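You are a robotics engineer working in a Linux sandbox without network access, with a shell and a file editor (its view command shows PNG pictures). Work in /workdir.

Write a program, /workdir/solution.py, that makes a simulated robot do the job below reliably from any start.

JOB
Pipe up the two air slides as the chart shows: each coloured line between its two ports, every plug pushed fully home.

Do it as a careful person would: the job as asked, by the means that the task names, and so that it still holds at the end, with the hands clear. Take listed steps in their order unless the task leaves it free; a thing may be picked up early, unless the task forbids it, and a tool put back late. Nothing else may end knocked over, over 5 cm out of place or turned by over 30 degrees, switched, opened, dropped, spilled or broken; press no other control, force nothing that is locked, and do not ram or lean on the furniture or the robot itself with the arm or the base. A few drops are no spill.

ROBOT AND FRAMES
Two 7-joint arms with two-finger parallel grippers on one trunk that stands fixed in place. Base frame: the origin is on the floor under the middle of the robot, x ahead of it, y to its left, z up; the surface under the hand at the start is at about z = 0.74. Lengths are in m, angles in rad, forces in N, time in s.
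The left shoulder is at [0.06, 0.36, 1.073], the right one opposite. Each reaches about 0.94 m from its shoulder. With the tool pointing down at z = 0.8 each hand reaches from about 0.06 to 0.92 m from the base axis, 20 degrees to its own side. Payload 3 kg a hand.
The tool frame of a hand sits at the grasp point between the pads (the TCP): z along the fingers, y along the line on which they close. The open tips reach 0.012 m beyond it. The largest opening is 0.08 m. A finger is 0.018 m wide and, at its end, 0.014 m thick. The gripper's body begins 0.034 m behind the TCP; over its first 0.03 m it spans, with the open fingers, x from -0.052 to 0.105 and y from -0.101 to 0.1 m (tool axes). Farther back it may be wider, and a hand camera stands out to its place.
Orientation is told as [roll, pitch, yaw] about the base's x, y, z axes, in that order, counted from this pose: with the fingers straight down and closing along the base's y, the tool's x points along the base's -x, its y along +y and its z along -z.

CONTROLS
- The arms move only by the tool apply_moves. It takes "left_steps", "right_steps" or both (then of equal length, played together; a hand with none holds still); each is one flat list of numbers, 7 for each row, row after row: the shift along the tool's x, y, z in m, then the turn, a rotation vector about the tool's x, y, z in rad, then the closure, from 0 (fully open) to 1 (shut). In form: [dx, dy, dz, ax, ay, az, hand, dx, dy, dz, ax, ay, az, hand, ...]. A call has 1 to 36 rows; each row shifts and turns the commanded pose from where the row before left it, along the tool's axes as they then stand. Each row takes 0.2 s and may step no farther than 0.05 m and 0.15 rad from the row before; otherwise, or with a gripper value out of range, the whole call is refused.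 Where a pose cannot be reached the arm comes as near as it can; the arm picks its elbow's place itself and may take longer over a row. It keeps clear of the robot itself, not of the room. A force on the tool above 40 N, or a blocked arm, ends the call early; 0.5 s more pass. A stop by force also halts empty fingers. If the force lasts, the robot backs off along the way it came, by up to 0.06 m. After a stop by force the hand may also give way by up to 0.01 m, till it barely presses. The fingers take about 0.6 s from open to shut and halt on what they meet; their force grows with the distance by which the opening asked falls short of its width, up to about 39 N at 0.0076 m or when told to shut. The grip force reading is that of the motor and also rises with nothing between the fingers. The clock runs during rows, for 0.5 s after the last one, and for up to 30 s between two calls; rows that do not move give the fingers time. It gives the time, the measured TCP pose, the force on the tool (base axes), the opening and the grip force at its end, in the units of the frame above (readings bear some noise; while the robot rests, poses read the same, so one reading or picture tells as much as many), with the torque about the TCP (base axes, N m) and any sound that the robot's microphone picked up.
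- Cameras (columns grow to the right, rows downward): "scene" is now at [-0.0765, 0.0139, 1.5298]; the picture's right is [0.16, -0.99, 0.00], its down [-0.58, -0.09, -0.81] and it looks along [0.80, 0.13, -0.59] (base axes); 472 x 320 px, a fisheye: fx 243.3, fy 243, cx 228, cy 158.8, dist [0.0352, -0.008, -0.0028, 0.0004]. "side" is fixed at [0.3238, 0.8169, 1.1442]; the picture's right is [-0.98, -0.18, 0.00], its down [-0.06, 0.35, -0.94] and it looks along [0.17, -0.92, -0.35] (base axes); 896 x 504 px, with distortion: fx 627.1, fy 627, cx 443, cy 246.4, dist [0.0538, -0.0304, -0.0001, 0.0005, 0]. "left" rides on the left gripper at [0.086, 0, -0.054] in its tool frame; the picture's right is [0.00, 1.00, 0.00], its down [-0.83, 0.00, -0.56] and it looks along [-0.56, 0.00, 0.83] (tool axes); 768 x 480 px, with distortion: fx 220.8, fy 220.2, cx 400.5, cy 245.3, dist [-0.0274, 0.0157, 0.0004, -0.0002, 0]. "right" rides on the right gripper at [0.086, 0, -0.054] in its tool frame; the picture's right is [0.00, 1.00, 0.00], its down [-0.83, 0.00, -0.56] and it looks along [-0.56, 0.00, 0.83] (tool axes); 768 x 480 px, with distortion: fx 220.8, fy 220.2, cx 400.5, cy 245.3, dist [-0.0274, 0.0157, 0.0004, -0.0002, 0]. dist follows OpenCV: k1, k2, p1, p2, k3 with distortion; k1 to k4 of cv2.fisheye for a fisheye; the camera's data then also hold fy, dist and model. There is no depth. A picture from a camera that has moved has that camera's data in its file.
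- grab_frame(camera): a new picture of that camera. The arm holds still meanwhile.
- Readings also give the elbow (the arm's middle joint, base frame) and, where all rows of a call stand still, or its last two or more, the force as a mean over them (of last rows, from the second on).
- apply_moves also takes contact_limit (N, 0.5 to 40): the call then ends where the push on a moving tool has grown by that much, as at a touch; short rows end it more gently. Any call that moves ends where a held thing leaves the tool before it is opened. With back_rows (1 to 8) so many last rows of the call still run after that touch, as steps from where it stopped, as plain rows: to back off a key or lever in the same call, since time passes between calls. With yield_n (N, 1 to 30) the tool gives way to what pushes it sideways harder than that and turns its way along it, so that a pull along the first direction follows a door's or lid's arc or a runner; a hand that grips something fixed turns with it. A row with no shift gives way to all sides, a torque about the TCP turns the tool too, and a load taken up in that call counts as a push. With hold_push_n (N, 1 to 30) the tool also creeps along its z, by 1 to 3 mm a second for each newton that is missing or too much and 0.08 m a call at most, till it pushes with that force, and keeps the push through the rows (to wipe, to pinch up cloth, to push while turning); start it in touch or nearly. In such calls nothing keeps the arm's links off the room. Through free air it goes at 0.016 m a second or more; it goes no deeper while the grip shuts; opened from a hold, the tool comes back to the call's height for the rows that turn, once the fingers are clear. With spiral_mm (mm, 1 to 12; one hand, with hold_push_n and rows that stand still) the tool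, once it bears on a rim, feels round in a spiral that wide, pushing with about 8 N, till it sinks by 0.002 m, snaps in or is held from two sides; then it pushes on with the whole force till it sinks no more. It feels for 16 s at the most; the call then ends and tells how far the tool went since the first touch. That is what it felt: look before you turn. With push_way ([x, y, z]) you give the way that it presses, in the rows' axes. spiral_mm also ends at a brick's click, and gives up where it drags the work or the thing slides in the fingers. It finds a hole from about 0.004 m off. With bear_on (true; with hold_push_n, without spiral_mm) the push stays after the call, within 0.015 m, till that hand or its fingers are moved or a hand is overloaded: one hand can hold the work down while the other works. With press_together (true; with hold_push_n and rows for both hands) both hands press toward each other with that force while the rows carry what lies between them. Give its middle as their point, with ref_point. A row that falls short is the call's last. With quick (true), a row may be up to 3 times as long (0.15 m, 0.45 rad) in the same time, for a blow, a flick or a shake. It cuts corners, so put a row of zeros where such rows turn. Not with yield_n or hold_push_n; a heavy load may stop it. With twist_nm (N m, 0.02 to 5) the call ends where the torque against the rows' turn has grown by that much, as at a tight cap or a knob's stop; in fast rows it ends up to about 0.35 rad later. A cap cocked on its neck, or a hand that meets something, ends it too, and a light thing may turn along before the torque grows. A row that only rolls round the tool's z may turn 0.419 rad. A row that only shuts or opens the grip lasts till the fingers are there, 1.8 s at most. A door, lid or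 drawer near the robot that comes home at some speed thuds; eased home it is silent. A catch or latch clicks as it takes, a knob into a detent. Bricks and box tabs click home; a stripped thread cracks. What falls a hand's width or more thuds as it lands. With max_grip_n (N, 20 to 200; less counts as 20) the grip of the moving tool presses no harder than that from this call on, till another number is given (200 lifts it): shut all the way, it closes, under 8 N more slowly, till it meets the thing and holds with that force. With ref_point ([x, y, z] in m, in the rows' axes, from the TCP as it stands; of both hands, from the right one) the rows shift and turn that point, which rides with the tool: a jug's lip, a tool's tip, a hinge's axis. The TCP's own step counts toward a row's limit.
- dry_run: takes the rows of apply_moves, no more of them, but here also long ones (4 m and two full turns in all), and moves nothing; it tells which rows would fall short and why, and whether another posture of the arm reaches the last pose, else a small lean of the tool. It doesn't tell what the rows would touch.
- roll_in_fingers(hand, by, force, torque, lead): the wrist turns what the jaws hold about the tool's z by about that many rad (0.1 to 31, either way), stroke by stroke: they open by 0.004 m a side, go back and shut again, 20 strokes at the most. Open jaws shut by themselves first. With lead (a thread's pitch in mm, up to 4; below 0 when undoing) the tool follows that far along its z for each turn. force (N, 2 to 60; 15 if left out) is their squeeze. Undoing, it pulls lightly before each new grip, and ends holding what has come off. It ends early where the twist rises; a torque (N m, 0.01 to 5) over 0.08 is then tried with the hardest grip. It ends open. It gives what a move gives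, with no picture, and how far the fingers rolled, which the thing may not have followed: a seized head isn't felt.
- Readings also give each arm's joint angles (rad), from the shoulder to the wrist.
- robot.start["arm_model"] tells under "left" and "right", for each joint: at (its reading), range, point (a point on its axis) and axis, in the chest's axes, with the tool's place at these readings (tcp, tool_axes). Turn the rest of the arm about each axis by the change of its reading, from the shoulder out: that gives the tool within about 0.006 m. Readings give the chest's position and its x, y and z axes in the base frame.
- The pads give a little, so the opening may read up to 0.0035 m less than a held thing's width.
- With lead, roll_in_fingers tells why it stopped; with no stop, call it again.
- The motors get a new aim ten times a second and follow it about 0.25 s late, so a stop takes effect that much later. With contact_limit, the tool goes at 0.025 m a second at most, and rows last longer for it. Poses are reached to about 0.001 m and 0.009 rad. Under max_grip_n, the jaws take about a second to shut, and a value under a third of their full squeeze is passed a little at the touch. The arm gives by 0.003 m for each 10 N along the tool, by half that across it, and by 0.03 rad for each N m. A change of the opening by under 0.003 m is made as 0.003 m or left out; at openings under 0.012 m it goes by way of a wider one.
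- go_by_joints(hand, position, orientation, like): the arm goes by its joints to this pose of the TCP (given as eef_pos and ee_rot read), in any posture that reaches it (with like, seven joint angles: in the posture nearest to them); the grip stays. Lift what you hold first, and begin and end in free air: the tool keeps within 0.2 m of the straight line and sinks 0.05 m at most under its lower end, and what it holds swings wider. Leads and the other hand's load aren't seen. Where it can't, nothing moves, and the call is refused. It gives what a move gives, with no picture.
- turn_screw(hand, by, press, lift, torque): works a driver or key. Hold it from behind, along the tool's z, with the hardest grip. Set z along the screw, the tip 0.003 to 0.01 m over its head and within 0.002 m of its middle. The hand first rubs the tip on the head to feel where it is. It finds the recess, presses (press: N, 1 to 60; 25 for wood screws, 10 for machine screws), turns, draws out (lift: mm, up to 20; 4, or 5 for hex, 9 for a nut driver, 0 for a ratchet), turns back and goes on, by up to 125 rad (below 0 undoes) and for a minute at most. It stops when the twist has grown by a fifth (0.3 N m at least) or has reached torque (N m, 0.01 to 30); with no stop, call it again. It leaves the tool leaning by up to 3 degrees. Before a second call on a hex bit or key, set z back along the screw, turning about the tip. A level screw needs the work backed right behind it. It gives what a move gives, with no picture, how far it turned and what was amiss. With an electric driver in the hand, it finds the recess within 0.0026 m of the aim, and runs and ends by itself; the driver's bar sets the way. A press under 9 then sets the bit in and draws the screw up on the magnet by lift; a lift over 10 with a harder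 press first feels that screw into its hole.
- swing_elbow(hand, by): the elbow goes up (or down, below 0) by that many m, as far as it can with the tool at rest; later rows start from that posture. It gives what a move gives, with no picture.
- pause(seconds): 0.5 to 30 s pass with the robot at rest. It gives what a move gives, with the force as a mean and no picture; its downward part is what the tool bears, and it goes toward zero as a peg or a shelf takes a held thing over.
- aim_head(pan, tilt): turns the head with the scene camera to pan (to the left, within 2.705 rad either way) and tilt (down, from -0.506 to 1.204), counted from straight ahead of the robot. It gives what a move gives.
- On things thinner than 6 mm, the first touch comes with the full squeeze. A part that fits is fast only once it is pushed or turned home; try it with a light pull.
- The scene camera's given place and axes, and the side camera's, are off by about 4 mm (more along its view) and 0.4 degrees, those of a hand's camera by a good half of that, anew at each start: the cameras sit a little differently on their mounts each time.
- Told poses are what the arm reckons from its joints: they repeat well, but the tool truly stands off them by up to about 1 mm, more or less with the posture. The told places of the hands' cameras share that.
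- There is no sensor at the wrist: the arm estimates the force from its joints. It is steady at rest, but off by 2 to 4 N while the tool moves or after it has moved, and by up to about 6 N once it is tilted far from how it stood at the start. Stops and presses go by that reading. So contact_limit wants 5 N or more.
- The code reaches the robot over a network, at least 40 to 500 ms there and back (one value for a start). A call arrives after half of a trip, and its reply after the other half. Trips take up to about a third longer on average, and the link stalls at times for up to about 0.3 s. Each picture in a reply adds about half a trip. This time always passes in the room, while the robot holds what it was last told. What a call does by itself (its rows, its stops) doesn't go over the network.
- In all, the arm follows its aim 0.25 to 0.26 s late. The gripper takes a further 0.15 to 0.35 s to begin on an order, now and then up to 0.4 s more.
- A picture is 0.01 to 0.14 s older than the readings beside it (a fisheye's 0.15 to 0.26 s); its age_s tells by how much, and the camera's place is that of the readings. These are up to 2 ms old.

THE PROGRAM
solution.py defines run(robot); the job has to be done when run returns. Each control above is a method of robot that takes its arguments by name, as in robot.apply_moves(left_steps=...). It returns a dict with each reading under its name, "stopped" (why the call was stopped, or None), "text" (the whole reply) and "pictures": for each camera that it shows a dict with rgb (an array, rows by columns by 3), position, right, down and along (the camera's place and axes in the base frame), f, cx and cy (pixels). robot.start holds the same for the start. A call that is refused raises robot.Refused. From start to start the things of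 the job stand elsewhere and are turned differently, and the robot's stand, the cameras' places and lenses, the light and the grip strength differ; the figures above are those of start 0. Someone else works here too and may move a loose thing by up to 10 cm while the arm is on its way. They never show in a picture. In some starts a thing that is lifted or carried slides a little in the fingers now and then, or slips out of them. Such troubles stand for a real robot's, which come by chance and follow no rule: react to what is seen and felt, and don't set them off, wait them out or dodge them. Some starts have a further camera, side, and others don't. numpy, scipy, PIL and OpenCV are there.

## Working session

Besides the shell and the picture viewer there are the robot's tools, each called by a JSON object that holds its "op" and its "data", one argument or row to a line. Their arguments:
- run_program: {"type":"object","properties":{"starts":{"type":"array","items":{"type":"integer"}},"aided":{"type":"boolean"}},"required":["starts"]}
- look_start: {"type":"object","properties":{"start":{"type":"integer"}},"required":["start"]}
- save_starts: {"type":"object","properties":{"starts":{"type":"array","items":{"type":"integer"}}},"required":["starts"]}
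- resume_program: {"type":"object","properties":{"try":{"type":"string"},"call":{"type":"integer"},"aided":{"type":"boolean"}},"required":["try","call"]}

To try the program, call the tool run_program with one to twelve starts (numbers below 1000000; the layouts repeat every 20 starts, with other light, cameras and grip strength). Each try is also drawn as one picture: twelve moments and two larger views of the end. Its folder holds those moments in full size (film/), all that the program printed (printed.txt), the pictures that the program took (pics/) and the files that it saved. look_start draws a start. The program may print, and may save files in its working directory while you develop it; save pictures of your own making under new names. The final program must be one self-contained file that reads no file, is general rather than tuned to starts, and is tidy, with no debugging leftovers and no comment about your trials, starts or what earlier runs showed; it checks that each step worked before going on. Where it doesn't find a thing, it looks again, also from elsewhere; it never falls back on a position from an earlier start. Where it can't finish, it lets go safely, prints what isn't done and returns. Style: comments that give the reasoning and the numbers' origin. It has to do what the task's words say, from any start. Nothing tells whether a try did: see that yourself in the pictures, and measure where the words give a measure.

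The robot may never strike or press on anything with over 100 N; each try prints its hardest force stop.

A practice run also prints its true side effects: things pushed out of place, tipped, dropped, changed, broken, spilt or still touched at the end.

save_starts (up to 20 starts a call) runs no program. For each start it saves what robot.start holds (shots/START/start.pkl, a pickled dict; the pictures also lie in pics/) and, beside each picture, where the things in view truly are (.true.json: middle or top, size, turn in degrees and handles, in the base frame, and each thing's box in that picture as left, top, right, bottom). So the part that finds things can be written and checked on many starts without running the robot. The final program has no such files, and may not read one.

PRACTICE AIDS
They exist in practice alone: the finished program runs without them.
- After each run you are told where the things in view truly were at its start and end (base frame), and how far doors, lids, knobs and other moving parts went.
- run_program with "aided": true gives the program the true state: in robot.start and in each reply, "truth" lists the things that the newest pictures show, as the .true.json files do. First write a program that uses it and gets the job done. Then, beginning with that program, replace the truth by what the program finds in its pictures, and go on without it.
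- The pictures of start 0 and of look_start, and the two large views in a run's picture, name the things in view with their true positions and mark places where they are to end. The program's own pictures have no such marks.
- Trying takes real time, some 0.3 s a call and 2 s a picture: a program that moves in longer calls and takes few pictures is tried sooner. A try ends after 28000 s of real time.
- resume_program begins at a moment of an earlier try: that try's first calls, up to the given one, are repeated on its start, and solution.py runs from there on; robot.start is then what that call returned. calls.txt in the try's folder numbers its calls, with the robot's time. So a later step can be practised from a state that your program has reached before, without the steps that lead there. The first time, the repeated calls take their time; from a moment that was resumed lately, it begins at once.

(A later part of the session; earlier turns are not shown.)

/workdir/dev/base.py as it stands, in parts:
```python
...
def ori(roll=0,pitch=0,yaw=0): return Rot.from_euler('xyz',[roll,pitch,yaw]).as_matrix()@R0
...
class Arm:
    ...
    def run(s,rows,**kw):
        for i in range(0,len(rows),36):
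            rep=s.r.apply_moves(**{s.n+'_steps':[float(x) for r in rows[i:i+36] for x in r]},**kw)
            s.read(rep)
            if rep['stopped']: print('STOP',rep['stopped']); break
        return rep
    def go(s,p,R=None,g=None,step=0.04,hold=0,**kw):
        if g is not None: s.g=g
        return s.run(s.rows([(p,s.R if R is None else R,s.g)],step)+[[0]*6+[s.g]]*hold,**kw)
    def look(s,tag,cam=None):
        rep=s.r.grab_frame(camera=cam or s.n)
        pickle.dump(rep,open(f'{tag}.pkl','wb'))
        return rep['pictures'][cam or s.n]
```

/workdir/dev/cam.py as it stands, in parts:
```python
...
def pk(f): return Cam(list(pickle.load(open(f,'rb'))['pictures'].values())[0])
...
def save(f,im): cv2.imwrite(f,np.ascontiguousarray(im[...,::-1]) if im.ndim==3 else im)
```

View /workdir/dev/a.png

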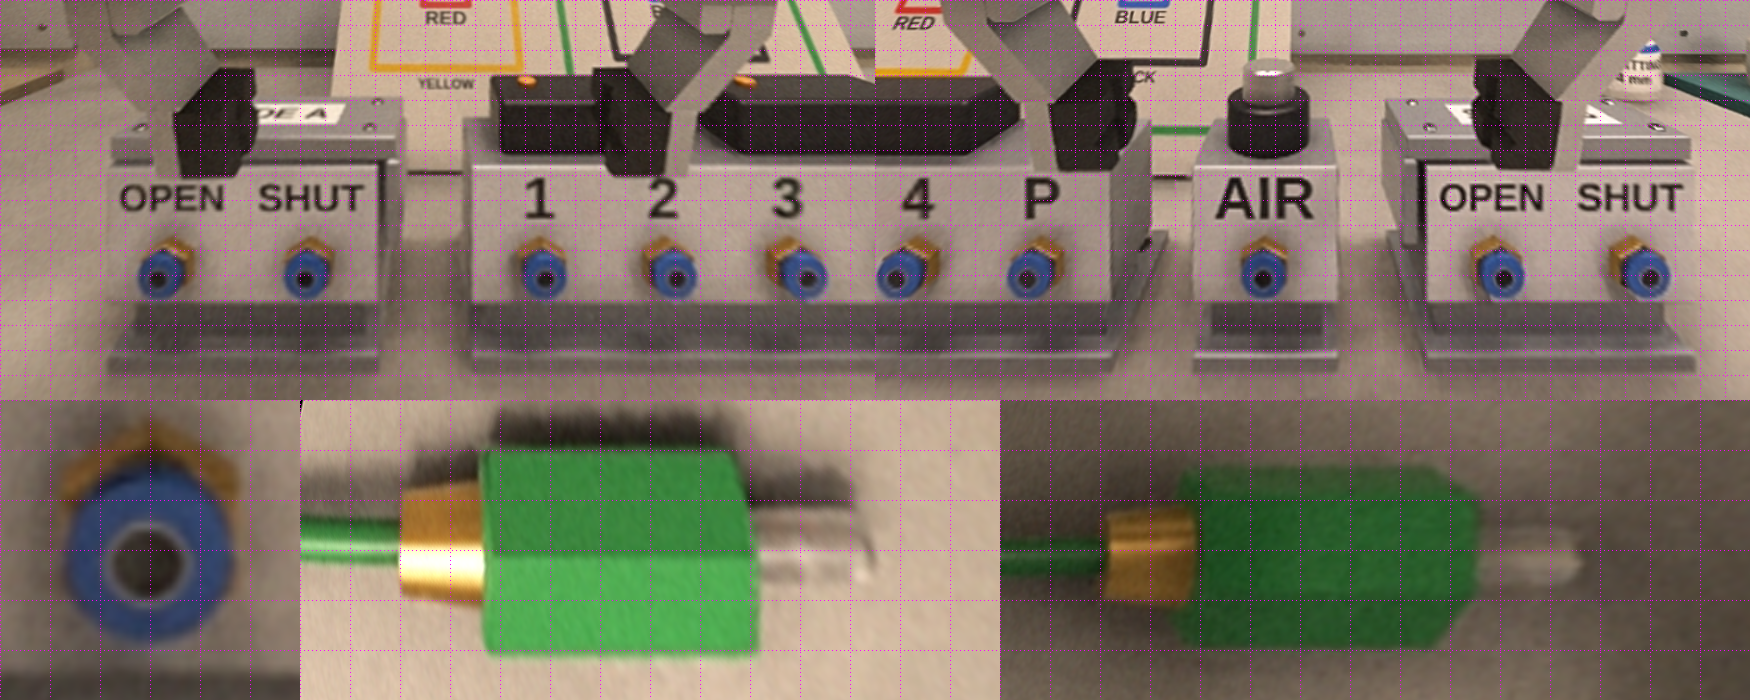

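```bash
cd /workdir; cat dev/base.py > solution.py; cat >> solution.py <<'EOF'
def show(A,tag):
    r=A.rep; extra=[l for l in r['text'].split('\n') if not l.startswith(('left','right','chest','head','time'))]
    print(tag,r['time'],A.p,r[A.n+'_ee_rot'],A.F,r[A.n+'_wrist_torque'],A.w,r[A.n+'_grip_force'],extra)
def tr(rep,name): print('   ',[(t['centre'],t['yaw'],t['tilt'],t['foot_top_z']) for t in rep['truth'] if t['name']==name+' plug'])
def run(robot):
    L=Arm(robot,'left'); R=Arm(robot,'right')
    R.go([0.5,-0.45,1.0],ori())
    pit=-0.15
    for k,(c,py) in enumerate([([0.547,0.136],0.196),([0.555,0.052],0.1041)]):
        yaw=np.radians(5)
        L.go([*c,0.83],ori(0,pit,yaw),g=0.55)
        rep=robot.grab_frame(camera='left'); tr(rep,'red')
        t=min([t for t in rep['truth'] if t['name']=='red plug'],key=lambda t:np.hypot(*(np.array(t['centre'][:2])-c)))
        yaw=np.radians(t['yaw']+90); u=np.array([np.cos(yaw),np.sin(yaw)]); b=np.array(t['centre'][:2])-0.003*u
        L.go([*b,0.78],ori(0,pit,yaw),g=0.55); show(L,'above')
        L.go([*b,0.748],ori(0,pit,yaw),step=0.003,contact_limit=6); show(L,'touch')
        L.go([*b,L.p[2]+0.0012],ori(0,pit,yaw)); show(L,'up'); L.look(f'pre{k}')
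        L.go(L.p,g=1.0,hold=2); show(L,'closed'); L.look(f'grip{k}')
        L.go([*b,0.80],ori(0,pit,yaw)); show(L,'lift')
        rep=robot.grab_frame(camera='left'); tr(rep,'red')
        t=max([t for t in rep['truth'] if t['name']=='red plug'],key=lambda t:t['centre'][2])
        dz=L.p[2]-t['centre'][2]; print('dz',dz)
        L.go([0.6206-0.04,py,0.7853+dz],ori(0,pit,0)); show(L,'front')
        L.go([0.6206-0.032,py,0.7853+dz],ori(0,pit,0)); show(L,'front'); L.look(f'front{k}'); L.look(f'fronts{k}','side'); tr(robot.pause(seconds=0.5),'red')
        for i in range(14):
            L.go([0.6206-0.032+0.002*(i+1),py,0.7853+dz],ori(0,pit,0)); show(L,'push')
            if L.F[0]<-28 or L.F[0]>28: break
        L.look(f'in{k}'); L.look(f'ins{k}','side'); tr(robot.pause(seconds=0.5),'red')
        L.go(L.p,g=0.62,hold=2); show(L,'open')
        L.go(L.p+[-0.01,0,0.04]); L.look(f'after{k}'); L.look(f'afters{k}','side'); tr(robot.pause(seconds=0.5),'red')
EOF
```

```text
(no output)
```

{"op": "run_program", "data": {
  "starts": [0],
  "aided": true
}}

```text
start 0: the program ran to its end; ended at 65 s after 68 calls; force stops 5, the hardest at 56 N; side effects: none; picture: runs/003_start0/film.png
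truly, at the start (base frame, m): yellow air line middle [0.448, 0.289, 0.743]; yellow plug middle [0.565, 0.342, 0.748], turned -85.0 degrees; yellow plug middle [0.573, 0.259, 0.748], turned -85.0 degrees; red air line middle [0.43, 0.083, 0.743]; red plug middle [0.547, 0.136, 0.748], turned -85.0 degrees; red plug middle [0.555, 0.052, 0.748], turned -85.0 degrees; green air line middle [0.412, -0.062, 0.743]; green plug middle [0.52, 0.008, 0.748], turned -76.0 degrees; green plug middle [0.54, -0.074, 0.748], turned -76.0 degrees; blue air line middle [0.461, -0.208, 0.743]; blue plug middle [0.563, -0.131, 0.748], turned -72.0 degrees; blue plug middle [0.59, -0.211, 0.748], turned -73.0 degrees; black air line middle [0.408, -0.28, 0.744]; black plug middle [0.537, -0.284, 0.748], turned -110.0 degrees; black plug middle [0.506, -0.363, 0.748], turned -110.0 degrees; piping chart middle [0.864, 0.017, 0.873], turned -91.0 degrees
truly, at the end (base frame, m): yellow air line middle [0.448, 0.289, 0.743]; yellow plug middle [0.565, 0.342, 0.748], turned -85.0 degrees; yellow plug middle [0.573, 0.259, 0.748], turned -85.0 degrees; red air line middle [0.484, 0.159, 0.752]; red plug middle [0.605, 0.197, 0.785], turned -90.0 degrees; red plug middle [0.602, 0.118, 0.748], turned -87.0 degrees; green air line middle [0.412, -0.062, 0.743]; green plug middle [0.52, 0.008, 0.748], turned -76.0 degrees; green plug middle [0.54, -0.074, 0.748], turned -76.0 degrees; blue air line middle [0.461, -0.208, 0.743]; blue plug middle [0.563, -0.131, 0.748], turned -72.0 degrees; blue plug middle [0.59, -0.211, 0.748], turned -73.0 degrees; black air line middle [0.408, -0.28, 0.744]; black plug middle [0.537, -0.284, 0.748], turned -110.0 degrees; black plug middle [0.506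, -0.363, 0.748], turned -110.0 degrees; piping chart middle [0.864, 0.017, 0.873], turned -91.0 degrees
174 39.0 ['stops so far: 3, the hardest at 48 N']
front 48.7 [0.5895 0.1041 0.7926] [0.004, -0.156, 0.009] [0.  0.9 0.1] [-0.14, 0.09, -0.01] 0.0174 39.0 ['stops so far: 3, the hardest at 48 N']
    [([0.605, 0.197, 0.785], -90.0, 92, [0.776, 0.794]), ([0.592, 0.104, 0.786], -90.0, 91, [0.777, 0.794])]
push 51.4 [0.5901 0.104  0.7923] [0.002, -0.147, 0.0] [0.7 0.7 0. ] [-0.12, 0.23, 0.05] 0.0174 38.7 ['stops so far: 3, the hardest at 48 N']
push 52.2 [0.5912 0.1038 0.7921] [-0.003, -0.159, -0.002] [-5.   1.1  0.4] [-0.14, -0.14, 0.14] 0.0174 38.8 ['stops so far: 3, the hardest at 48 N']
push 53.1 [0.5913 0.1038 0.792 ] [-0.002, -0.16, -0.002] [-13.1   2.2   2.4] [-0.23, -0.65, 0.13] 0.0174 38.8 ['stops so far: 3, the hardest at 48 N']
push 54.1 [0.5919 0.1038 0.7916] [-0.002, -0.171, -0.002] [-26.8   1.2   4.6] [0.0, -1.47, 0.23] 0.0174 38.9 ['stops so far: 3, the hardest at 48 N']
STOP stopped in row 1 (left hand): the force on the tool passed its limit at 47 N (the readings are from after the stop); the commanded pose is now the measured one
push 55.1 [0.5923 0.104  0.7909] [-0.003, -0.175, 0.0] [-5.5  2.2  1.3] [-0.14, -0.32, -0.06] 0.0174 38.4 ['stops so far: 4, the hardest at 48 N', 'stopped in row 1 (left hand): the force on the tool passed its limit at 47 N (the readings are from after the stop); the commanded pose is now the measured one']
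push 56.0 [0.5925 0.1039 0.7907] [-0.005, -0.18, 0.0] [-24.9   7.3   2.9] [-0.35, -1.22, 0.0] 0.0174 38.6 ['stops so far: 4, the hardest at 48 N']
STOP stopped in row 1 (left hand): the force on the tool passed its limit at 56 N (the readings are from after the stop); the commanded pose is now the measured one
push 57.0 [0.5927 0.1043 0.7893] [-0.007, -0.185, 0.0] [-5.6  1.8  0.2] [0.0, -0.16, -0.01] 0.0174 39.5 ['stops so far: 5, the hardest at 56 N', 'stopped in row 1 (left hand): the force on the tool passed its limit at 56 N (the readings are from after the stop); the commanded pose is now the measured one']
push 57.9 [0.5929 0.1042 0.7892] [-0.009, -0.187, 0.0] [-39.4   7.1   0.5] [-0.37, -2.08, 0.28] 0.0174 39.1 ['stops so far: 5, the hardest at 56 N']
    [([0.605, 0.197, 0.785], -90.0, 92, [0.776, 0.794]), ([0.596, 0.105, 0.781], -90.0, 93, [0.772, 0.79])]
open 62.3 [0.5933 0.1043 0.7872] [-0.014, -0.196, 0.002] [-2.8 -0.4  1.5] [0.06, 0.07, 0.05] 0.0304 0.0 ['stops so far: 5, the hardest at 56 N']
    [([0.605, 0.197, 0.785], -90.0, 92, [0.776, 0.794]), ([0.602, 0.118, 0.748], -87.0, 90, [0.74, 0.756])]
```

```bash
cd /workdir; cat runs/003*/printed.txt
```

```text
    [([0.547, 0.136, 0.748], -85.0, 90, [0.74, 0.756]), ([0.555, 0.052, 0.748], -85.0, 90, [0.74, 0.756])]
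above 5.6 [0.5439 0.1353 0.7807] [-0.002, -0.153, 0.084] [ 2.  -0.4  0.2] [0.12, 0.27, -0.04] 0.0359 0.0 []
STOP stopped in row 11 (left hand): the force on the tool changed by as much as was asked; the commanded pose now lies on the row's line, as far along as the tool got
touch 8.5 [0.5441 0.135  0.754 ] [-0.002, -0.154, 0.089] [ 0.2 -0.9  0.6] [0.13, 0.12, 0.14] 0.0359 0.1 ["stopped in row 11 (left hand): the force on the tool changed by as much as was asked; the commanded pose now lies on the row's line, as far along as the tool got"]
up 9.4 [0.5444 0.1361 0.755 ] [-0.002, -0.145, 0.091] [ 0.2 -0.8 -0.3] [0.1, 0.04, -0.01] 0.0359 0.0 []
closed 11.4 [0.5444 0.1361 0.7549] [-0.002, -0.145, 0.089] [ 0.5 -0.3 -0.5] [0.07, 0.06, -0.03] 0.0174 39.0 []
lift 12.8 [0.5449 0.1366 0.7999] [-0.002, -0.148, 0.089] [0.3 0.4 0.2] [0.06, 0.0, -0.03] 0.0174 39.3 []
    [([0.547, 0.137, 0.793], -85.0, 91, [0.785, 0.802]), ([0.555, 0.052, 0.748], -85.0, 90, [0.74, 0.756])]
dz 0.006900000000000017
front 14.2 [0.5799 0.1947 0.793 ] [0.002, -0.154, -0.004] [ 0.1 -1.1  0.2] [0.1, 0.06, 0.0] 0.0174 39.1 []
front 15.2 [0.5884 0.1963 0.7917] [0.0, -0.147, 0.007] [ 0.1  0.  -0.5] [0.02, 0.03, -0.04] 0.0174 38.8 []
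    [([0.591, 0.196, 0.785], -90.0, 91, [0.776, 0.793]), ([0.556, 0.051, 0.748], -102.0, 90, [0.74, 0.756])]
push 17.8 [0.5905 0.1966 0.7928] [0.002, -0.147, -0.002] [-0.3  0.6 -0.9] [-0.02, -0.06, -0.08] 0.0174 39.4 []
push 18.8 [0.5931 0.1955 0.7915] [0.004, -0.155, -0.003] [0.1 0.6 0.2] [-0.06, 0.13, -0.01] 0.0174 38.4 []
push 19.6 [0.5946 0.196  0.7927] [-0.007, -0.148, -0.002] [-0.5  0.8 -0.1] [-0.08, -0.06, -0.01] 0.0174 39.1 []
push 20.5 [0.5963 0.1968 0.7923] [0.002, -0.146, -0.002] [-0.9  1.7 -0.6] [-0.02, 0.02, -0.01] 0.0174 38.8 []
push 21.4 [0.5976 0.1967 0.7923] [0.004, -0.154, 0.005] [-3.9  4.8  0.8] [0.0, 0.03, 0.05] 0.0174 38.9 []
push 22.3 [0.601  0.1967 0.7919] [-0.002, -0.152, 0.004] [-3.8  6.2 -0.6] [-0.05, 0.13, 0.14] 0.0174 38.9 []
push 23.2 [0.6015 0.1968 0.7918] [0.003, -0.145, 0.0] [-8.2  6.8 -0.4] [-0.05, 0.1, 0.12] 0.0174 39.1 []
push 24.1 [0.6021 0.1967 0.7916] [0.001, -0.143, 0.0] [-13.   10.    3.3] [0.04, 0.19, 0.19] 0.0174 38.8 []
push 25.0 [0.6028 0.1967 0.7917] [0.004, -0.147, 0.0] [-20.5  11.    2.2] [0.03, 0.36, 0.2] 0.0174 39.0 []
STOP stopped in row 1 (left hand): the force on the tool passed its limit at 43 N (the readings are from after the stop); the commanded pose is now the measured one
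push 26.1 [0.6032 0.1968 0.7916] [0.003, -0.136, 0.0] [-6.4  1.4  2.7] [-0.08, 0.05, 0.0] 0.0172 39.0 ['stops so far: 1, the hardest at 43 N', 'stopped in row 1 (left hand): the force on the tool passed its limit at 43 N (the readings are from after the stop); the commanded pose is now the measured one']
push 27.0 [0.6032 0.1968 0.7915] [0.004, -0.14, 0.0] [-25.    5.    5.8] [-0.09, 0.22, 0.06] 0.0172 39.2 ['stops so far: 1, the hardest at 43 N']
STOP stopped in row 1 (left hand): the force on the tool passed its limit at 48 N (the readings are from after the stop); the commanded pose is now the measured one
push 28.1 [0.6047 0.1969 0.7917] [0.005, -0.133, 0.0] [-1.4  1.8  2.5] [-0.16, 0.15, -0.08] 0.0172 39.0 ['stops so far: 2, the hardest at 48 N', 'stopped in row 1 (left hand): the force on the tool passed its limit at 48 N (the readings are from after the stop); the commanded pose is now the measured one']
push 28.9 [0.6048 0.1968 0.7916] [0.007, -0.136, 0.002] [-28.8   7.3  10.9] [-0.13, 0.19, -0.03] 0.0169 38.8 ['stops so far: 2, the hardest at 48 N']
    [([0.606, 0.197, 0.784], -90.0, 94, [0.775, 0.794]), ([0.556, 0.051, 0.748], -104.0, 90, [0.74, 0.756])]
open 33.1 [0.605  0.1968 0.7917] [0.007, -0.126, 0.002] [0.8 0.9 0.5] [-0.13, 0.2, -0.07] 0.0299 0.1 ['stops so far: 2, the hardest at 48 N']
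    [([0.605, 0.197, 0.785], -90.0, 92, [0.776, 0.794]), ([0.556, 0.051, 0.748], -105.0, 90, [0.74, 0.756])]
    [([0.605, 0.197, 0.785], -90.0, 92, [0.776, 0.794]), ([0.556, 0.051, 0.748], -105.0, 90, [0.74, 0.756])]
above 39.0 [0.5527 0.0505 0.7803] [-0.002, -0.152, -0.263] [ 0.2 -0.1  0.9] [0.06, 0.05, -0.03] 0.0359 0.1 ['stops so far: 2, the hardest at 48 N']
STOP stopped in row 11 (left hand): the force on the tool passed its limit at 40 N (the readings are from after the stop); the commanded pose is now the measured one
touch 41.9 [0.5522 0.0514 0.7542] [-0.002, -0.15, -0.26] [0.5 0.3 0.3] [0.05, 0.07, 0.01] 0.0359 0.0 ['stops so far: 3, the hardest at 48 N', 'stopped in row 11 (left hand): the force on the tool passed its limit at 40 N (the readings are from after the stop); the commanded pose is now the measured one']
up 42.8 [0.5532 0.0518 0.7552] [-0.003, -0.152, -0.26] [-0.7  1.  -0.3] [-0.09, -0.08, -0.12] 0.0359 0.1 ['stops so far: 3, the hardest at 48 N']
closed 44.8 [0.5532 0.0518 0.7551] [-0.002, -0.152, -0.26] [-0.5  1.  -0.3] [-0.09, -0.04, -0.1] 0.0174 38.5 ['stops so far: 3, the hardest at 48 N']
lift 46.2 [0.5532 0.0516 0.7999] [-0.002, -0.15, -0.26] [ 0.4 -0.7  1.1] [0.11, 0.06, -0.03] 0.0174 39.0 ['stops so far: 3, the hardest at 48 N']
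    [([0.605, 0.197, 0.785], -90.0, 92, [0.776, 0.794]), ([0.556, 0.051, 0.793], -105.0, 90, [0.785, 0.802])]
dz 0.006900000000000017
front 47.8 [0.5805 0.1041 0.7924] [0.002, -0.146, -0.01] [ 0.3  0.  -1.2] [0.08, 0.05, -0.1] 0.0174 39.0 ['stops so far: 3, the hardest at 48 N']
front 48.7 [0.5895 0.1041 0.7926] [0.004, -0.156, 0.009] [0.  0.9 0.1] [-0.14, 0.09, -0.01] 0.0174 39.0 ['stops so far: 3, the hardest at 48 N']
    [([0.605, 0.197, 0.785], -90.0, 92, [0.776, 0.794]), ([0.592, 0.104, 0.786], -90.0, 91, [0.777, 0.794])]
push 51.4 [0.5901 0.104  0.7923] [0.002, -0.147, 0.0] [0.7 0.7 0. ] [-0.12, 0.23, 0.05] 0.0174 38.7 ['stops so far: 3, the hardest at 48 N']
push 52.2 [0.5912 0.1038 0.7921] [-0.003, -0.159, -0.002] [-5.   1.1  0.4] [-0.14, -0.14, 0.14] 0.0174 38.8 ['stops so far: 3, the hardest at 48 N']
push 53.1 [0.5913 0.1038 0.792 ] [-0.002, -0.16, -0.002] [-13.1   2.2   2.4] [-0.23, -0.65, 0.13] 0.0174 38.8 ['stops so far: 3, the hardest at 48 N']
push 54.1 [0.5919 0.1038 0.7916] [-0.002, -0.171, -0.002] [-26.8   1.2   4.6] [0.0, -1.47, 0.23] 0.0174 38.9 ['stops so far: 3, the hardest at 48 N']
STOP stopped in row 1 (left hand): the force on the tool passed its limit at 47 N (the readings are from after the stop); the commanded pose is now the measured one
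push 55.1 [0.5923 0.104  0.7909] [-0.003, -0.175, 0.0] [-5.5  2.2  1.3] [-0.14, -0.32, -0.06] 0.0174 38.4 ['stops so far: 4, the hardest at 48 N', 'stopped in row 1 (left hand): the force on the tool passed its limit at 47 N (the readings are from after the stop); the commanded pose is now the measured one']
push 56.0 [0.5925 0.1039 0.7907] [-0.005, -0.18, 0.0] [-24.9   7.3   2.9] [-0.35, -1.22, 0.0] 0.0174 38.6 ['stops so far: 4, the hardest at 48 N']
STOP stopped in row 1 (left hand): the force on the tool passed its limit at 56 N (the readings are from after the stop); the commanded pose is now the measured one
push 57.0 [0.5927 0.1043 0.7893] [-0.007, -0.185, 0.0] [-5.6  1.8  0.2] [0.0, -0.16, -0.01] 0.0174 39.5 ['stops so far: 5, the hardest at 56 N', 'stopped in row 1 (left hand): the force on the tool passed its limit at 56 N (the readings are from after the stop); the commanded pose is now the measured one']
push 57.9 [0.5929 0.1042 0.7892] [-0.009, -0.187, 0.0] [-39.4   7.1   0.5] [-0.37, -2.08, 0.28] 0.0174 39.1 ['stops so far: 5, the hardest at 56 N']
    [([0.605, 0.197, 0.785], -90.0, 92, [0.776, 0.794]), ([0.596, 0.105, 0.781], -90.0, 93, [0.772, 0.79])]
open 62.3 [0.5933 0.1043 0.7872] [-0.014, -0.196, 0.002] [-2.8 -0.4  1.5] [0.06, 0.07, 0.05] 0.0304 0.0 ['stops so far: 5, the hardest at 56 N']
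    [([0.605, 0.197, 0.785], -90.0, 92, [0.776, 0.794]), ([0.602, 0.118, 0.748], -87.0, 90, [0.74, 0.756])]
```

```bash
cd /workdir/dev; python3 -c "
from cam import *
d='../runs/003_start0/'
z=lambda im,f: cv2.resize(im,None,fx=f,fy=f,interpolation=cv2.INTER_CUBIC)
a=np.hstack([z(pk(d+t+'.pkl').rgb[170:420,160:460],2) for t in ['ins0','ins1','afters1']])
b=np.hstack([z(pk(d+t+'.pkl').rgb[::-1,::-1][60:260,290:440],3) for t in ['pre0','grip0','front0','in0']])
save('a.png',np.vstack([a,b]))"
```

```text
(no output)
```

View /workdir/dev/a.png

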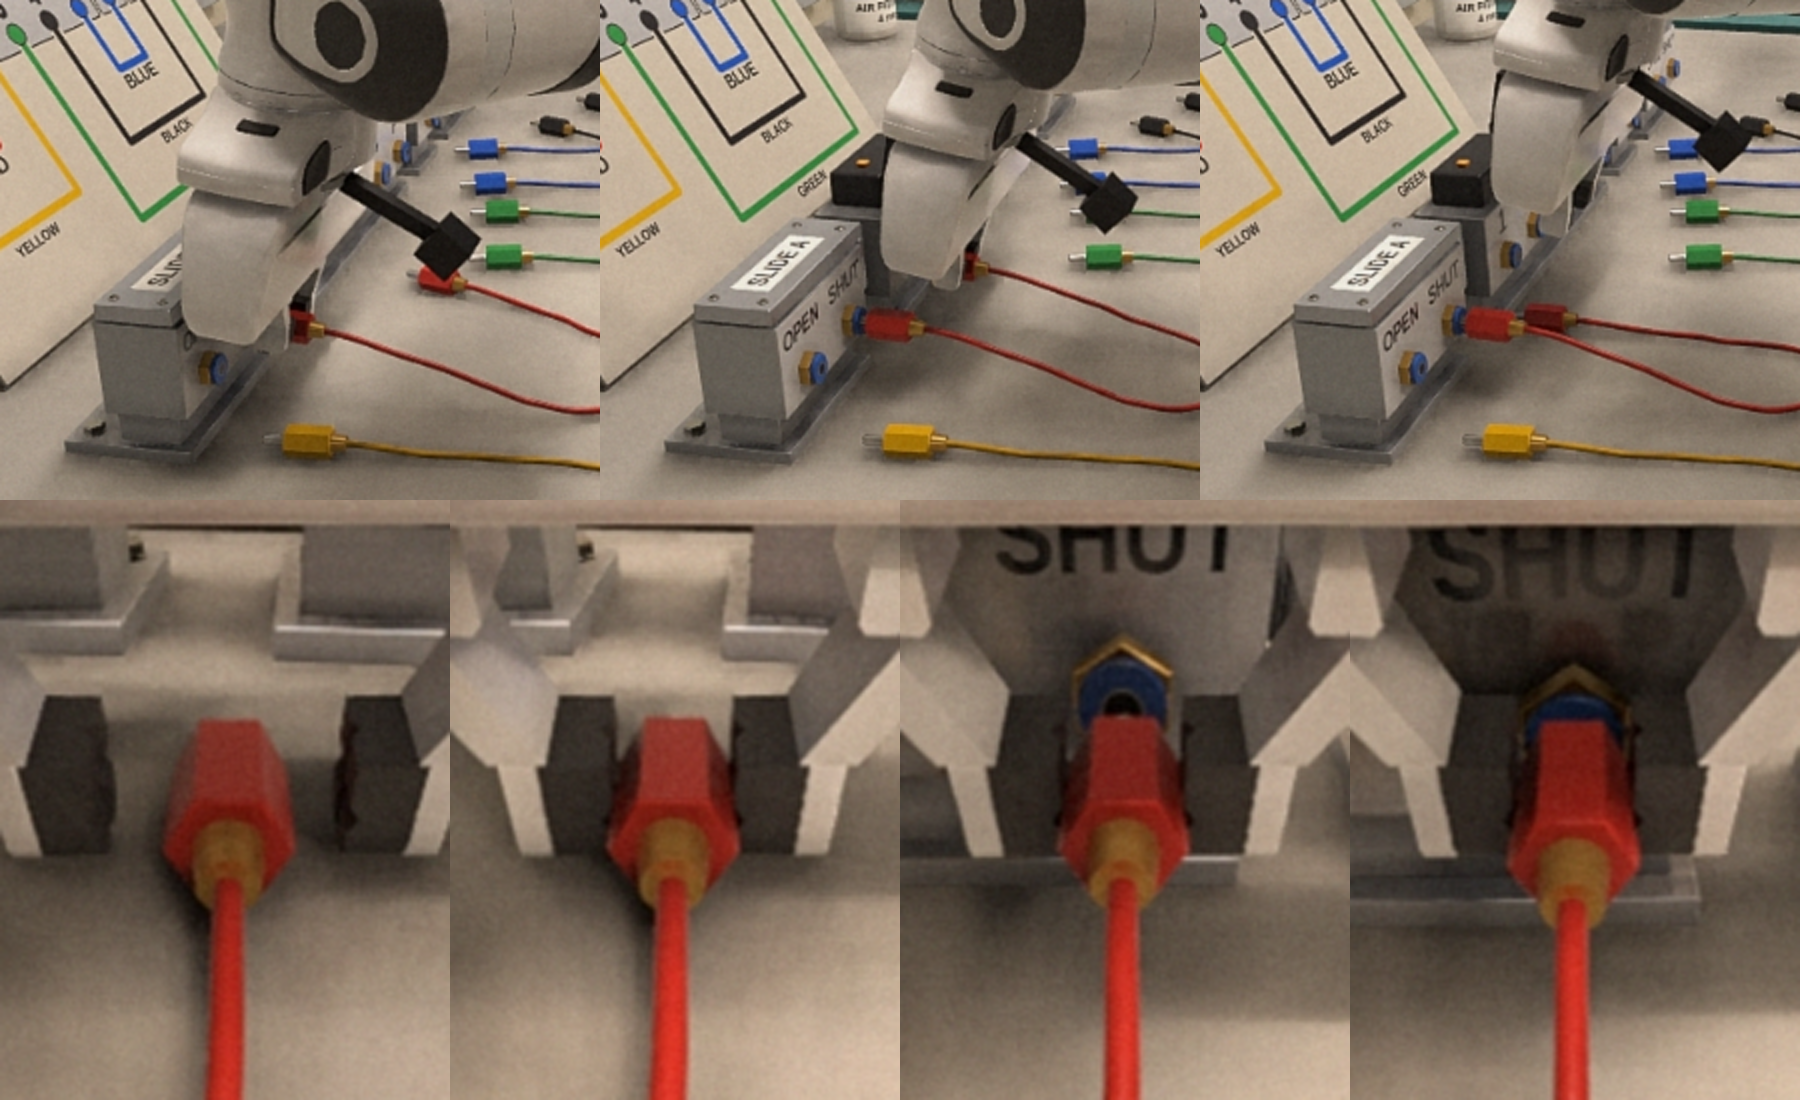

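```bash
cd /workdir; cat dev/base.py > solution.py; cat >> solution.py <<'EOF'
def show(A,tag):
    r=A.rep
    print(tag,A.p,r[A.n+'_ee_rot'],A.F,r[A.n+'_wrist_torque'],'STOP' if r['stopped'] else '',r[A.n+'_joint angles'])
def run(robot):
    L=Arm(robot,'left'); R=Arm(robot,'right')
    R.go([0.5,-0.55,1.0],ori())
    L.go([0.55,0.45,0.85],ori(0,-0.5,0),g=0.6)
    for pit in [-0.45,-0.7,-0.9]:
        L.go([0.6,0.45,0.83],ori(0,pit,0))
        L.go([0.6,0.45,0.745],ori(0,pit,0),step=0.003,contact_limit=6); show(L,f'table {pit}')
        L.go([0.6,0.45,0.83],ori(0,pit,0))
    for y,pits in [(0.196,[-0.3]),(0.1041,[0,-0.25,-0.35,-0.45]),(0.0041,[-0.35,-0.45]),(-0.0957,[-0.35]),(-0.1855,[-0.25,-0.35,-0.45])]:
        for pit in pits:
            L.go([0.56,y,0.7925],ori(0,pit,0))
            L.go([0.575,y,0.7925],ori(0,pit,0))
            L.go([0.616,y,0.7925],ori(0,pit,0),step=0.003,contact_limit=6); show(L,f'port {y} {pit}')
            L.go([0.56,y,0.7925],ori(0,pit,0))
EOF
sed -i "s/print('STOP',rep\['stopped'\]); break/break/" solution.py dev/base.py
cd dev; cat > t4.py <<'EOF'
from cam import *
cc,P=pickle.load(open('cal0.pkl','rb'))
f=lambda u,v:(767-u,479-v)
z=lambda im,f: cv2.resize(im,None,fx=f,fy=f,interpolation=cv2.INTER_CUBIC)
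save('a.png',np.hstack([z(cc[5].rgb[::-1,::-1][130:260,180:520],2.5),z(cc[6].rgb[::-1,::-1][270:400,40:400],2.5)]))
EOF
python3 t4.py
```

```text
(no output)
```

{"op": "run_program", "data": {
  "starts": [0]
}}

```text
start 0: the program ran to its end; ended at 97 s after 55 calls; force stops 0; side effects: none; picture: runs/004_start0/film.png
truly, at the start (base frame, m): yellow air line middle [0.448, 0.289, 0.743]; yellow plug middle [0.565, 0.342, 0.748], turned -85.0 degrees; yellow plug middle [0.573, 0.259, 0.748], turned -85.0 degrees; red air line middle [0.43, 0.083, 0.743]; red plug middle [0.547, 0.136, 0.748], turned -85.0 degrees; red plug middle [0.555, 0.052, 0.748], turned -85.0 degrees; green air line middle [0.412, -0.062, 0.743]; green plug middle [0.52, 0.008, 0.748], turned -76.0 degrees; green plug middle [0.54, -0.074, 0.748], turned -76.0 degrees; blue air line middle [0.461, -0.208, 0.743]; blue plug middle [0.563, -0.131, 0.748], turned -72.0 degrees; blue plug middle [0.59, -0.211, 0.748], turned -73.0 degrees; black air line middle [0.408, -0.28, 0.744]; black plug middle [0.537, -0.284, 0.748], turned -110.0 degrees; black plug middle [0.506, -0.363, 0.748], turned -110.0 degrees; piping chart middle [0.864, 0.017, 0.873], turned -91.0 degrees
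truly, at the end (base frame, m): yellow air line middle [0.448, 0.289, 0.743]; yellow plug middle [0.565, 0.342, 0.748], turned -85.0 degrees; yellow plug middle [0.573, 0.259, 0.748], turned -85.0 degrees; red air line middle [0.43, 0.083, 0.743]; red plug middle [0.547, 0.136, 0.748], turned -85.0 degrees; red plug middle [0.555, 0.052, 0.748], turned -85.0 degrees; green air line middle [0.412, -0.062, 0.743]; green plug middle [0.52, 0.008, 0.748], turned -76.0 degrees; green plug middle [0.54, -0.074, 0.748], turned -76.0 degrees; blue air line middle [0.461, -0.208, 0.743]; blue plug middle [0.563, -0.131, 0.748], turned -72.0 degrees; blue plug middle [0.59, -0.211, 0.748], turned -73.0 degrees; black air line middle [0.408, -0.28, 0.744]; black plug middle [0.537, -0.284, 0.748], turned -110.0 degrees; black plug middle [0.506, -0.363, 0.748], turned -110.0 degrees; piping chart middle [0.864, 0.017, 0.873], turned -91.0 degrees
table -0.45 [0.5991 0.4508 0.7556] [0.0, -0.452, 0.004] [1.4 0.3 0.9] [-0.01, 0.23, 0.03] STOP [-0.511, 0.681, 0.398, 2.37, 0.419, -0.344, -0.677]
table -0.7 [0.6003 0.45   0.8313] [-0.005, -0.7, 0.002] [ 0.8 -0.3 -0.8] [0.11, 0.11, -0.09]  [-0.588, 0.548, 0.37, 2.527, -0.051, -0.572, -0.283]
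table -0.9 [0.6071 0.4555 0.8088] [-0.047, -0.7, 0.007] [ 1.9 -1.2 -0.9] [0.18, 0.19, 0.09]  [-0.777, 0.679, 0.557, 2.473, 0.04, -0.571, -0.49]
port 0.196 -0.3 [0.6166 0.196  0.7917] [0.0, -0.303, 0.0] [ 1.3 -0.3  0.5] [-0.05, 0.15, 0.01]  [0.819, 0.62, -0.407, 2.208, 0.789, 0.12, -0.262]
port 0.1041 0 [0.5831 0.1032 0.7922] [-0.003, 0.007, -0.003] [0.8 1.5 0.2] [-0.24, 0.1, -0.08] STOP [1.031, 0.667, -0.559, 2.044, 0.621, 0.607, 0.037]
port 0.1041 -0.25 [0.6083 0.1033 0.7944] [-0.002, -0.26, 0.003] [-1.2 -1.2  3.4] [0.16, 0.01, -0.01] STOP [1.042, 0.684, -0.518, 2.107, 0.67, 0.262, 0.024]
port 0.1041 -0.35 [0.6165 0.1046 0.7931] [0.005, -0.354, -0.001] [-0.2 -1.9  2.4] [-0.01, 0.07, -0.09]  [1.023, 0.7, -0.485, 2.121, 0.674, 0.127, 0.023]
port 0.1041 -0.45 [0.6161 0.1042 0.7932] [0.0, -0.454, -0.002] [-2.3 -1.  -1.1] [-0.08, 0.15, 0.04]  [0.993, 0.703, -0.424, 2.154, 0.686, -0.03, 0.019]
port 0.0041 -0.35 [0.615  0.0033 0.7926] [-0.003, -0.351, 0.0] [-0.2 -0.4 -0.1] [-0.05, 0.01, -0.05]  [1.236, 0.845, -0.609, 1.925, 0.688, 0.288, 0.211]
port 0.0041 -0.45 [0.616  0.0031 0.7928] [-0.007, -0.449, 0.002] [-0.7 -0.3  0.4] [-0.05, 0.16, -0.05] STOP [1.267, 0.866, -0.613, 1.953, 0.724, 0.164, 0.209]
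port -0.0957 -0.35 [ 0.6169 -0.0958  0.7923] [-0.002, -0.352, 0.0] [ 1.3 -0.2  0.8] [-0.07, 0.1, 0.0]  [1.332, 1.009, -0.686, 1.655, 0.653, 0.464, 0.414]
port -0.1855 -0.25 [ 0.6027 -0.1858  0.7926] [0.0, -0.248, -0.004] [ 0.2 -0.3 -0.5] [0.07, 0.08, -0.09] STOP [1.29, 1.138, -0.668, 1.299, 0.592, 0.744, 0.579]
port -0.1855 -0.35 [ 0.6088 -0.1857  0.7927] [-0.001, -0.355, -0.002] [ 1.6 -1.3 -0.1] [0.09, 0.27, -0.01] STOP [1.326, 1.148, -0.689, 1.347, 0.555, 0.627, 0.625]
port -0.1855 -0.45 [ 0.6146 -0.185   0.7919] [-0.002, -0.45, 0.005] [ 0.1 -0.5 -0.2] [0.01, 0.0, 0.04]  [1.361, 1.169, -0.719, 1.381, 0.517, 0.529, 0.684]
```

View /workdir/dev/a.png

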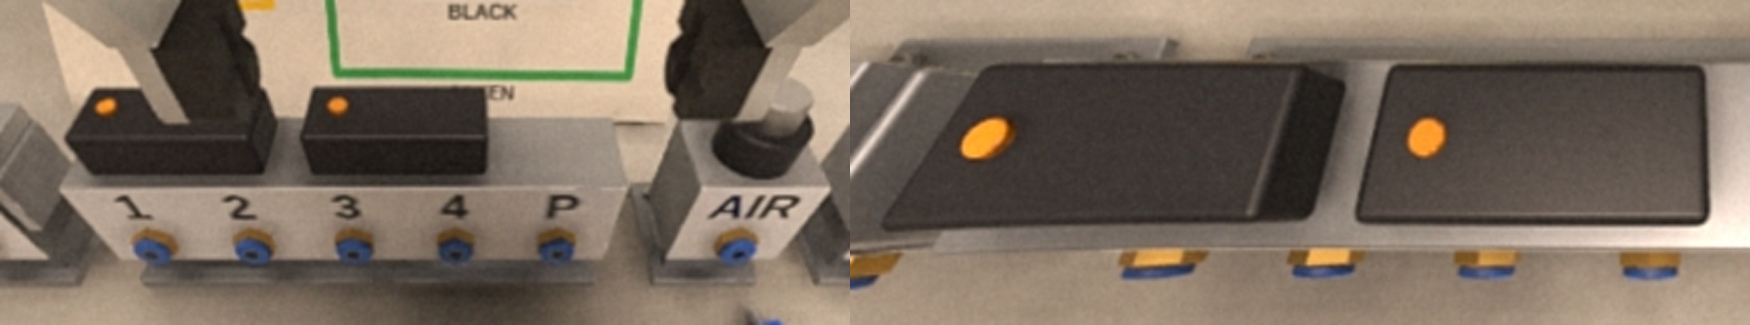

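```bash
cd /workdir; cat dev/base.py > solution.py; cat >> solution.py <<'EOF'
def show(A,tag):
    r=A.rep; extra=[l for l in r['text'].split('\n') if not l.startswith(('left','right','chest','head','time','stops so'))]
    print(tag,r['time'],A.p,r[A.n+'_ee_rot'],A.F,r[A.n+'_wrist_torque'],A.w,[e[:170] for e in extra])
def tr(rep,name): print('   ',[(t['centre'],t['yaw'],t['tilt'],t['foot_top_z']) for t in rep['truth'] if t['name']==name+' plug' and t['centre'][2]>.76])
def rel(A,d,n=1,hold=0,**kw): return A.run([[*(A.R.T@np.array(d)/n),0,0,0,A.g]]*n+[[0]*6+[A.g]]*hold,**kw)
def run(robot):
    L=Arm(robot,'left'); R=Arm(robot,'right')
    R.go([0.5,-0.45,1.0],ori())
    pit=-0.42
    for k,(col,c,py) in enumerate([('red',[0.547,0.136],0.196),('red',[0.555,0.052],0.1041),('yellow',[0.565,0.342],0.252)]):
        yaw=np.radians(5)
        L.go([*c,0.85],ori(0,-0.3,yaw),g=0.55)
        rep=robot.grab_frame(camera='left')
        t=min([t for t in rep['truth'] if t['name']==col+' plug'],key=lambda t:np.hypot(*(np.array(t['centre'][:2])-c)))
        yaw=np.radians(t['yaw']+90); u=np.array([np.cos(yaw),np.sin(yaw)]); b=np.array(t['centre'][:2])-0.005*u
        L.go([*b,0.77],ori(0,pit,yaw),g=0.55); show(L,'above')
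        L.go([*b,0.7565],ori(0,pit,yaw)); show(L,'up'); L.look(f'pre{k}')
        L.g=1; rel(L,[0,0,0]); show(L,'closed'); L.look(f'grip{k}')
        L.go([*b,0.80],ori(0,pit,yaw)); show(L,'lift')
        rep=robot.grab_frame(camera='left'); tr(rep,col)
        t=max([t for t in rep['truth'] if t['name']==col+' plug'],key=lambda t:t['centre'][2])
        dz=0.0085
        L.go([0.6206-0.04,py,0.7853+dz],ori(0,pit,0)); show(L,'front')
        if k==0:
            for i in range(3): rel(L,[0,0,0]); show(L,'still')
            for d in [.0003,.0003,.0003,-.0003,-.0003,-.0003]: rel(L,[0,d,d]); show(L,f'small {d}')
        L.go([0.6206-0.033,py,0.7853+dz],ori(0,pit,0)); show(L,'front'); L.look(f'front{k}'); tr(L.rep,col)
        if k==0:
          for i in range(16):
            rel(L,[0.0015,0,0]); show(L,'push')
            if L.F[0]<-28 or L.rep['stopped']: break
        elif k==1:
            rel(L,[0.025,0,0],n=12,contact_limit=25); show(L,'cl')
        else:
            rel(L,[0.002,0.0015,0]); show(L,'off')
            rel(L,[0,0,0],n=5,hold_push_n=26,spiral_mm=3,push_way=list(L.R.T@[1,0,0])); show(L,'spiral')
        L.look(f'in{k}'); tr(L.rep,col)
        for i in range(6):
            rel(L,[-0.001,0,0]); show(L,'pull')
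            if L.F[0]>8: break
        tr(L.rep,col)
        L.g=0.62; rel(L,[0,0,0]); show(L,'open')
        L.go(L.p+[-0.01,0,0.04]); tr(L.rep,col)
    L.go([0.6,0.18,0.9],ori(0,0,0)); L.go([0.69,0.18,0.89],ori(0,0,0)); L.look('top')
EOF
```

```text
(no output)
```

{"op": "run_program", "data": {
  "starts": [0],
  "aided": true
}}

```text
start 0: the program ran to its end; ended at 90 s after 93 calls; force stops 0; side effects: none; picture: runs/005_start0/film.png
truly, at the start (base frame, m): yellow air line middle [0.448, 0.289, 0.743]; yellow plug middle [0.565, 0.342, 0.748], turned -85.0 degrees; yellow plug middle [0.573, 0.259, 0.748], turned -85.0 degrees; red air line middle [0.43, 0.083, 0.743]; red plug middle [0.547, 0.136, 0.748], turned -85.0 degrees; red plug middle [0.555, 0.052, 0.748], turned -85.0 degrees; green air line middle [0.412, -0.062, 0.743]; green plug middle [0.52, 0.008, 0.748], turned -76.0 degrees; green plug middle [0.54, -0.074, 0.748], turned -76.0 degrees; blue air line middle [0.461, -0.208, 0.743]; blue plug middle [0.563, -0.131, 0.748], turned -72.0 degrees; blue plug middle [0.59, -0.211, 0.748], turned -73.0 degrees; black air line middle [0.408, -0.28, 0.744]; black plug middle [0.537, -0.284, 0.748], turned -110.0 degrees; black plug middle [0.506, -0.363, 0.748], turned -110.0 degrees; piping chart middle [0.864, 0.017, 0.873], turned -91.0 degrees
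truly, at the end (base frame, m): yellow air line middle [0.477, 0.255, 0.754]; yellow plug middle [0.61, 0.253, 0.786], turned -90.0 degrees; yellow plug middle [0.574, 0.257, 0.748], turned -70.0 degrees; red air line middle [0.491, 0.153, 0.763]; red plug middle [0.61, 0.197, 0.786], turned -90.0 degrees; red plug middle [0.61, 0.105, 0.786], turned -89.0 degrees; green air line middle [0.412, -0.062, 0.743]; green plug middle [0.52, 0.008, 0.748], turned -76.0 degrees; green plug middle [0.54, -0.074, 0.748], turned -76.0 degrees; blue air line middle [0.461, -0.208, 0.743]; blue plug middle [0.563, -0.131, 0.748], turned -72.0 degrees; blue plug middle [0.59, -0.211, 0.748], turned -73.0 degrees; black air line middle [0.408, -0.28, 0.744]; black plug middle [0.537, -0.284, 0.748], turned -110.0 degrees; black plug middle [0.506, -0.363, 0.748], turned -110.0 degrees; piping chart middle [0.864, 0.017, 0.873], turned -91.0 degrees
5   6.3] [0.02, 0.23, 0.09] 0.0174 []
pull 59.8 [0.6057 0.1045 0.7942] [0.002, -0.421, 0.002] [-11.8   2.3   5.4] [0.01, 0.24, 0.05] 0.0172 []
pull 60.7 [0.6057 0.1046 0.7942] [0.002, -0.423, 0.002] [-9.2  2.2  5.1] [-0.03, 0.23, 0.04] 0.0172 []
pull 61.6 [0.6057 0.1045 0.7942] [0.002, -0.423, 0.003] [-6.1  1.2  4.5] [0.01, 0.27, 0.03] 0.0172 []
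    [([0.61, 0.197, 0.786], -90.0, 90, [0.778, 0.794]), ([0.61, 0.105, 0.786], -89.0, 90, [0.778, 0.794])]
open 63.3 [0.6056 0.1046 0.7941] [0.0, -0.424, 0.003] [ 1.  -0.6  0.4] [-0.01, 0.24, 0.04] 0.0302 []
    [([0.61, 0.197, 0.786], -90.0, 90, [0.778, 0.794]), ([0.61, 0.105, 0.786], -89.0, 90, [0.778, 0.794])]
above 68.3 [0.5598 0.3426 0.7701] [0.005, -0.414, 0.084] [2.  0.7 0.2] [-0.11, 0.19, -0.04] 0.0361 []
up 69.2 [0.56   0.341  0.7557] [-0.003, -0.422, 0.089] [ 0.6 -0.1  1. ] [0.02, 0.22, 0.04] 0.0361 []
closed 70.8 [0.5598 0.3411 0.7556] [-0.003, -0.422, 0.089] [ 0.4 -0.2  0.5] [0.05, 0.17, 0.05] 0.0172 []
lift 72.2 [0.5597 0.3408 0.7998] [-0.001, -0.422, 0.087] [ 0.9 -1.3  0.1] [0.12, 0.2, -0.01] 0.0172 []
    [([0.565, 0.342, 0.793], -85.0, 90, [0.785, 0.801])]
front 73.8 [0.581  0.2528 0.7939] [0.002, -0.414, 0.003] [ 0.1 -0.6  0.1] [0.1, 0.21, -0.14] 0.0172 []
front 74.7 [0.588  0.2523 0.7942] [0.0, -0.423, 0.002] [ 1.1 -1.2  1.5] [0.07, 0.33, 0.05] 0.0172 []
    [([0.593, 0.253, 0.787], -90.0, 90, [0.779, 0.795])]
off 75.9 [0.5897 0.2533 0.7938] [0.0, -0.423, 0.002] [ 0.2 -0.8  0.1] [0.15, 0.03, -0.01] 0.0172 []
spiral 80.1 [0.6052 0.2528 0.7943] [0.009, -0.398, -0.007] [-2.7  0.2 -0.3] [-0.07, -0.05, -0.05] 0.0172 ['the left tool went since the first touch: [0.0093, 0.0, 0.0005]', 'heard: snap', 'stopped in row 5 (left hand): it sank and bears again, or is held from two sides; the commanded pose is now the measured one']
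    [([0.61, 0.253, 0.786], -90.0, 89, [0.778, 0.795])]
pull 81.3 [0.6052 0.2528 0.7943] [0.009, -0.398, -0.007] [-1.4  0.8 -0.8] [-0.07, -0.01, -0.04] 0.0172 []
pull 82.3 [0.6052 0.2528 0.7943] [0.009, -0.398, -0.007] [ 2.6  0.7 -1.9] [-0.07, -0.01, -0.03] 0.0172 []
pull 83.2 [0.6051 0.2527 0.7943] [0.009, -0.4, -0.005] [ 5.4  1.1 -2.2] [-0.09, -0.04, -0.04] 0.0172 []
pull 84.1 [0.6051 0.2527 0.7942] [0.009, -0.4, -0.005] [ 8.2  1.2 -2.7] [-0.08, -0.02, -0.03] 0.0172 []
    [([0.61, 0.253, 0.786], -90.0, 89, [0.778, 0.795])]
open 85.6 [0.6051 0.2527 0.7942] [0.008, -0.401, -0.005] [-0.4  0.6 -0.7] [-0.08, 0.0, -0.02] 0.0302 []
    [([0.61, 0.253, 0.786], -90.0, 89, [0.778, 0.795])]
```

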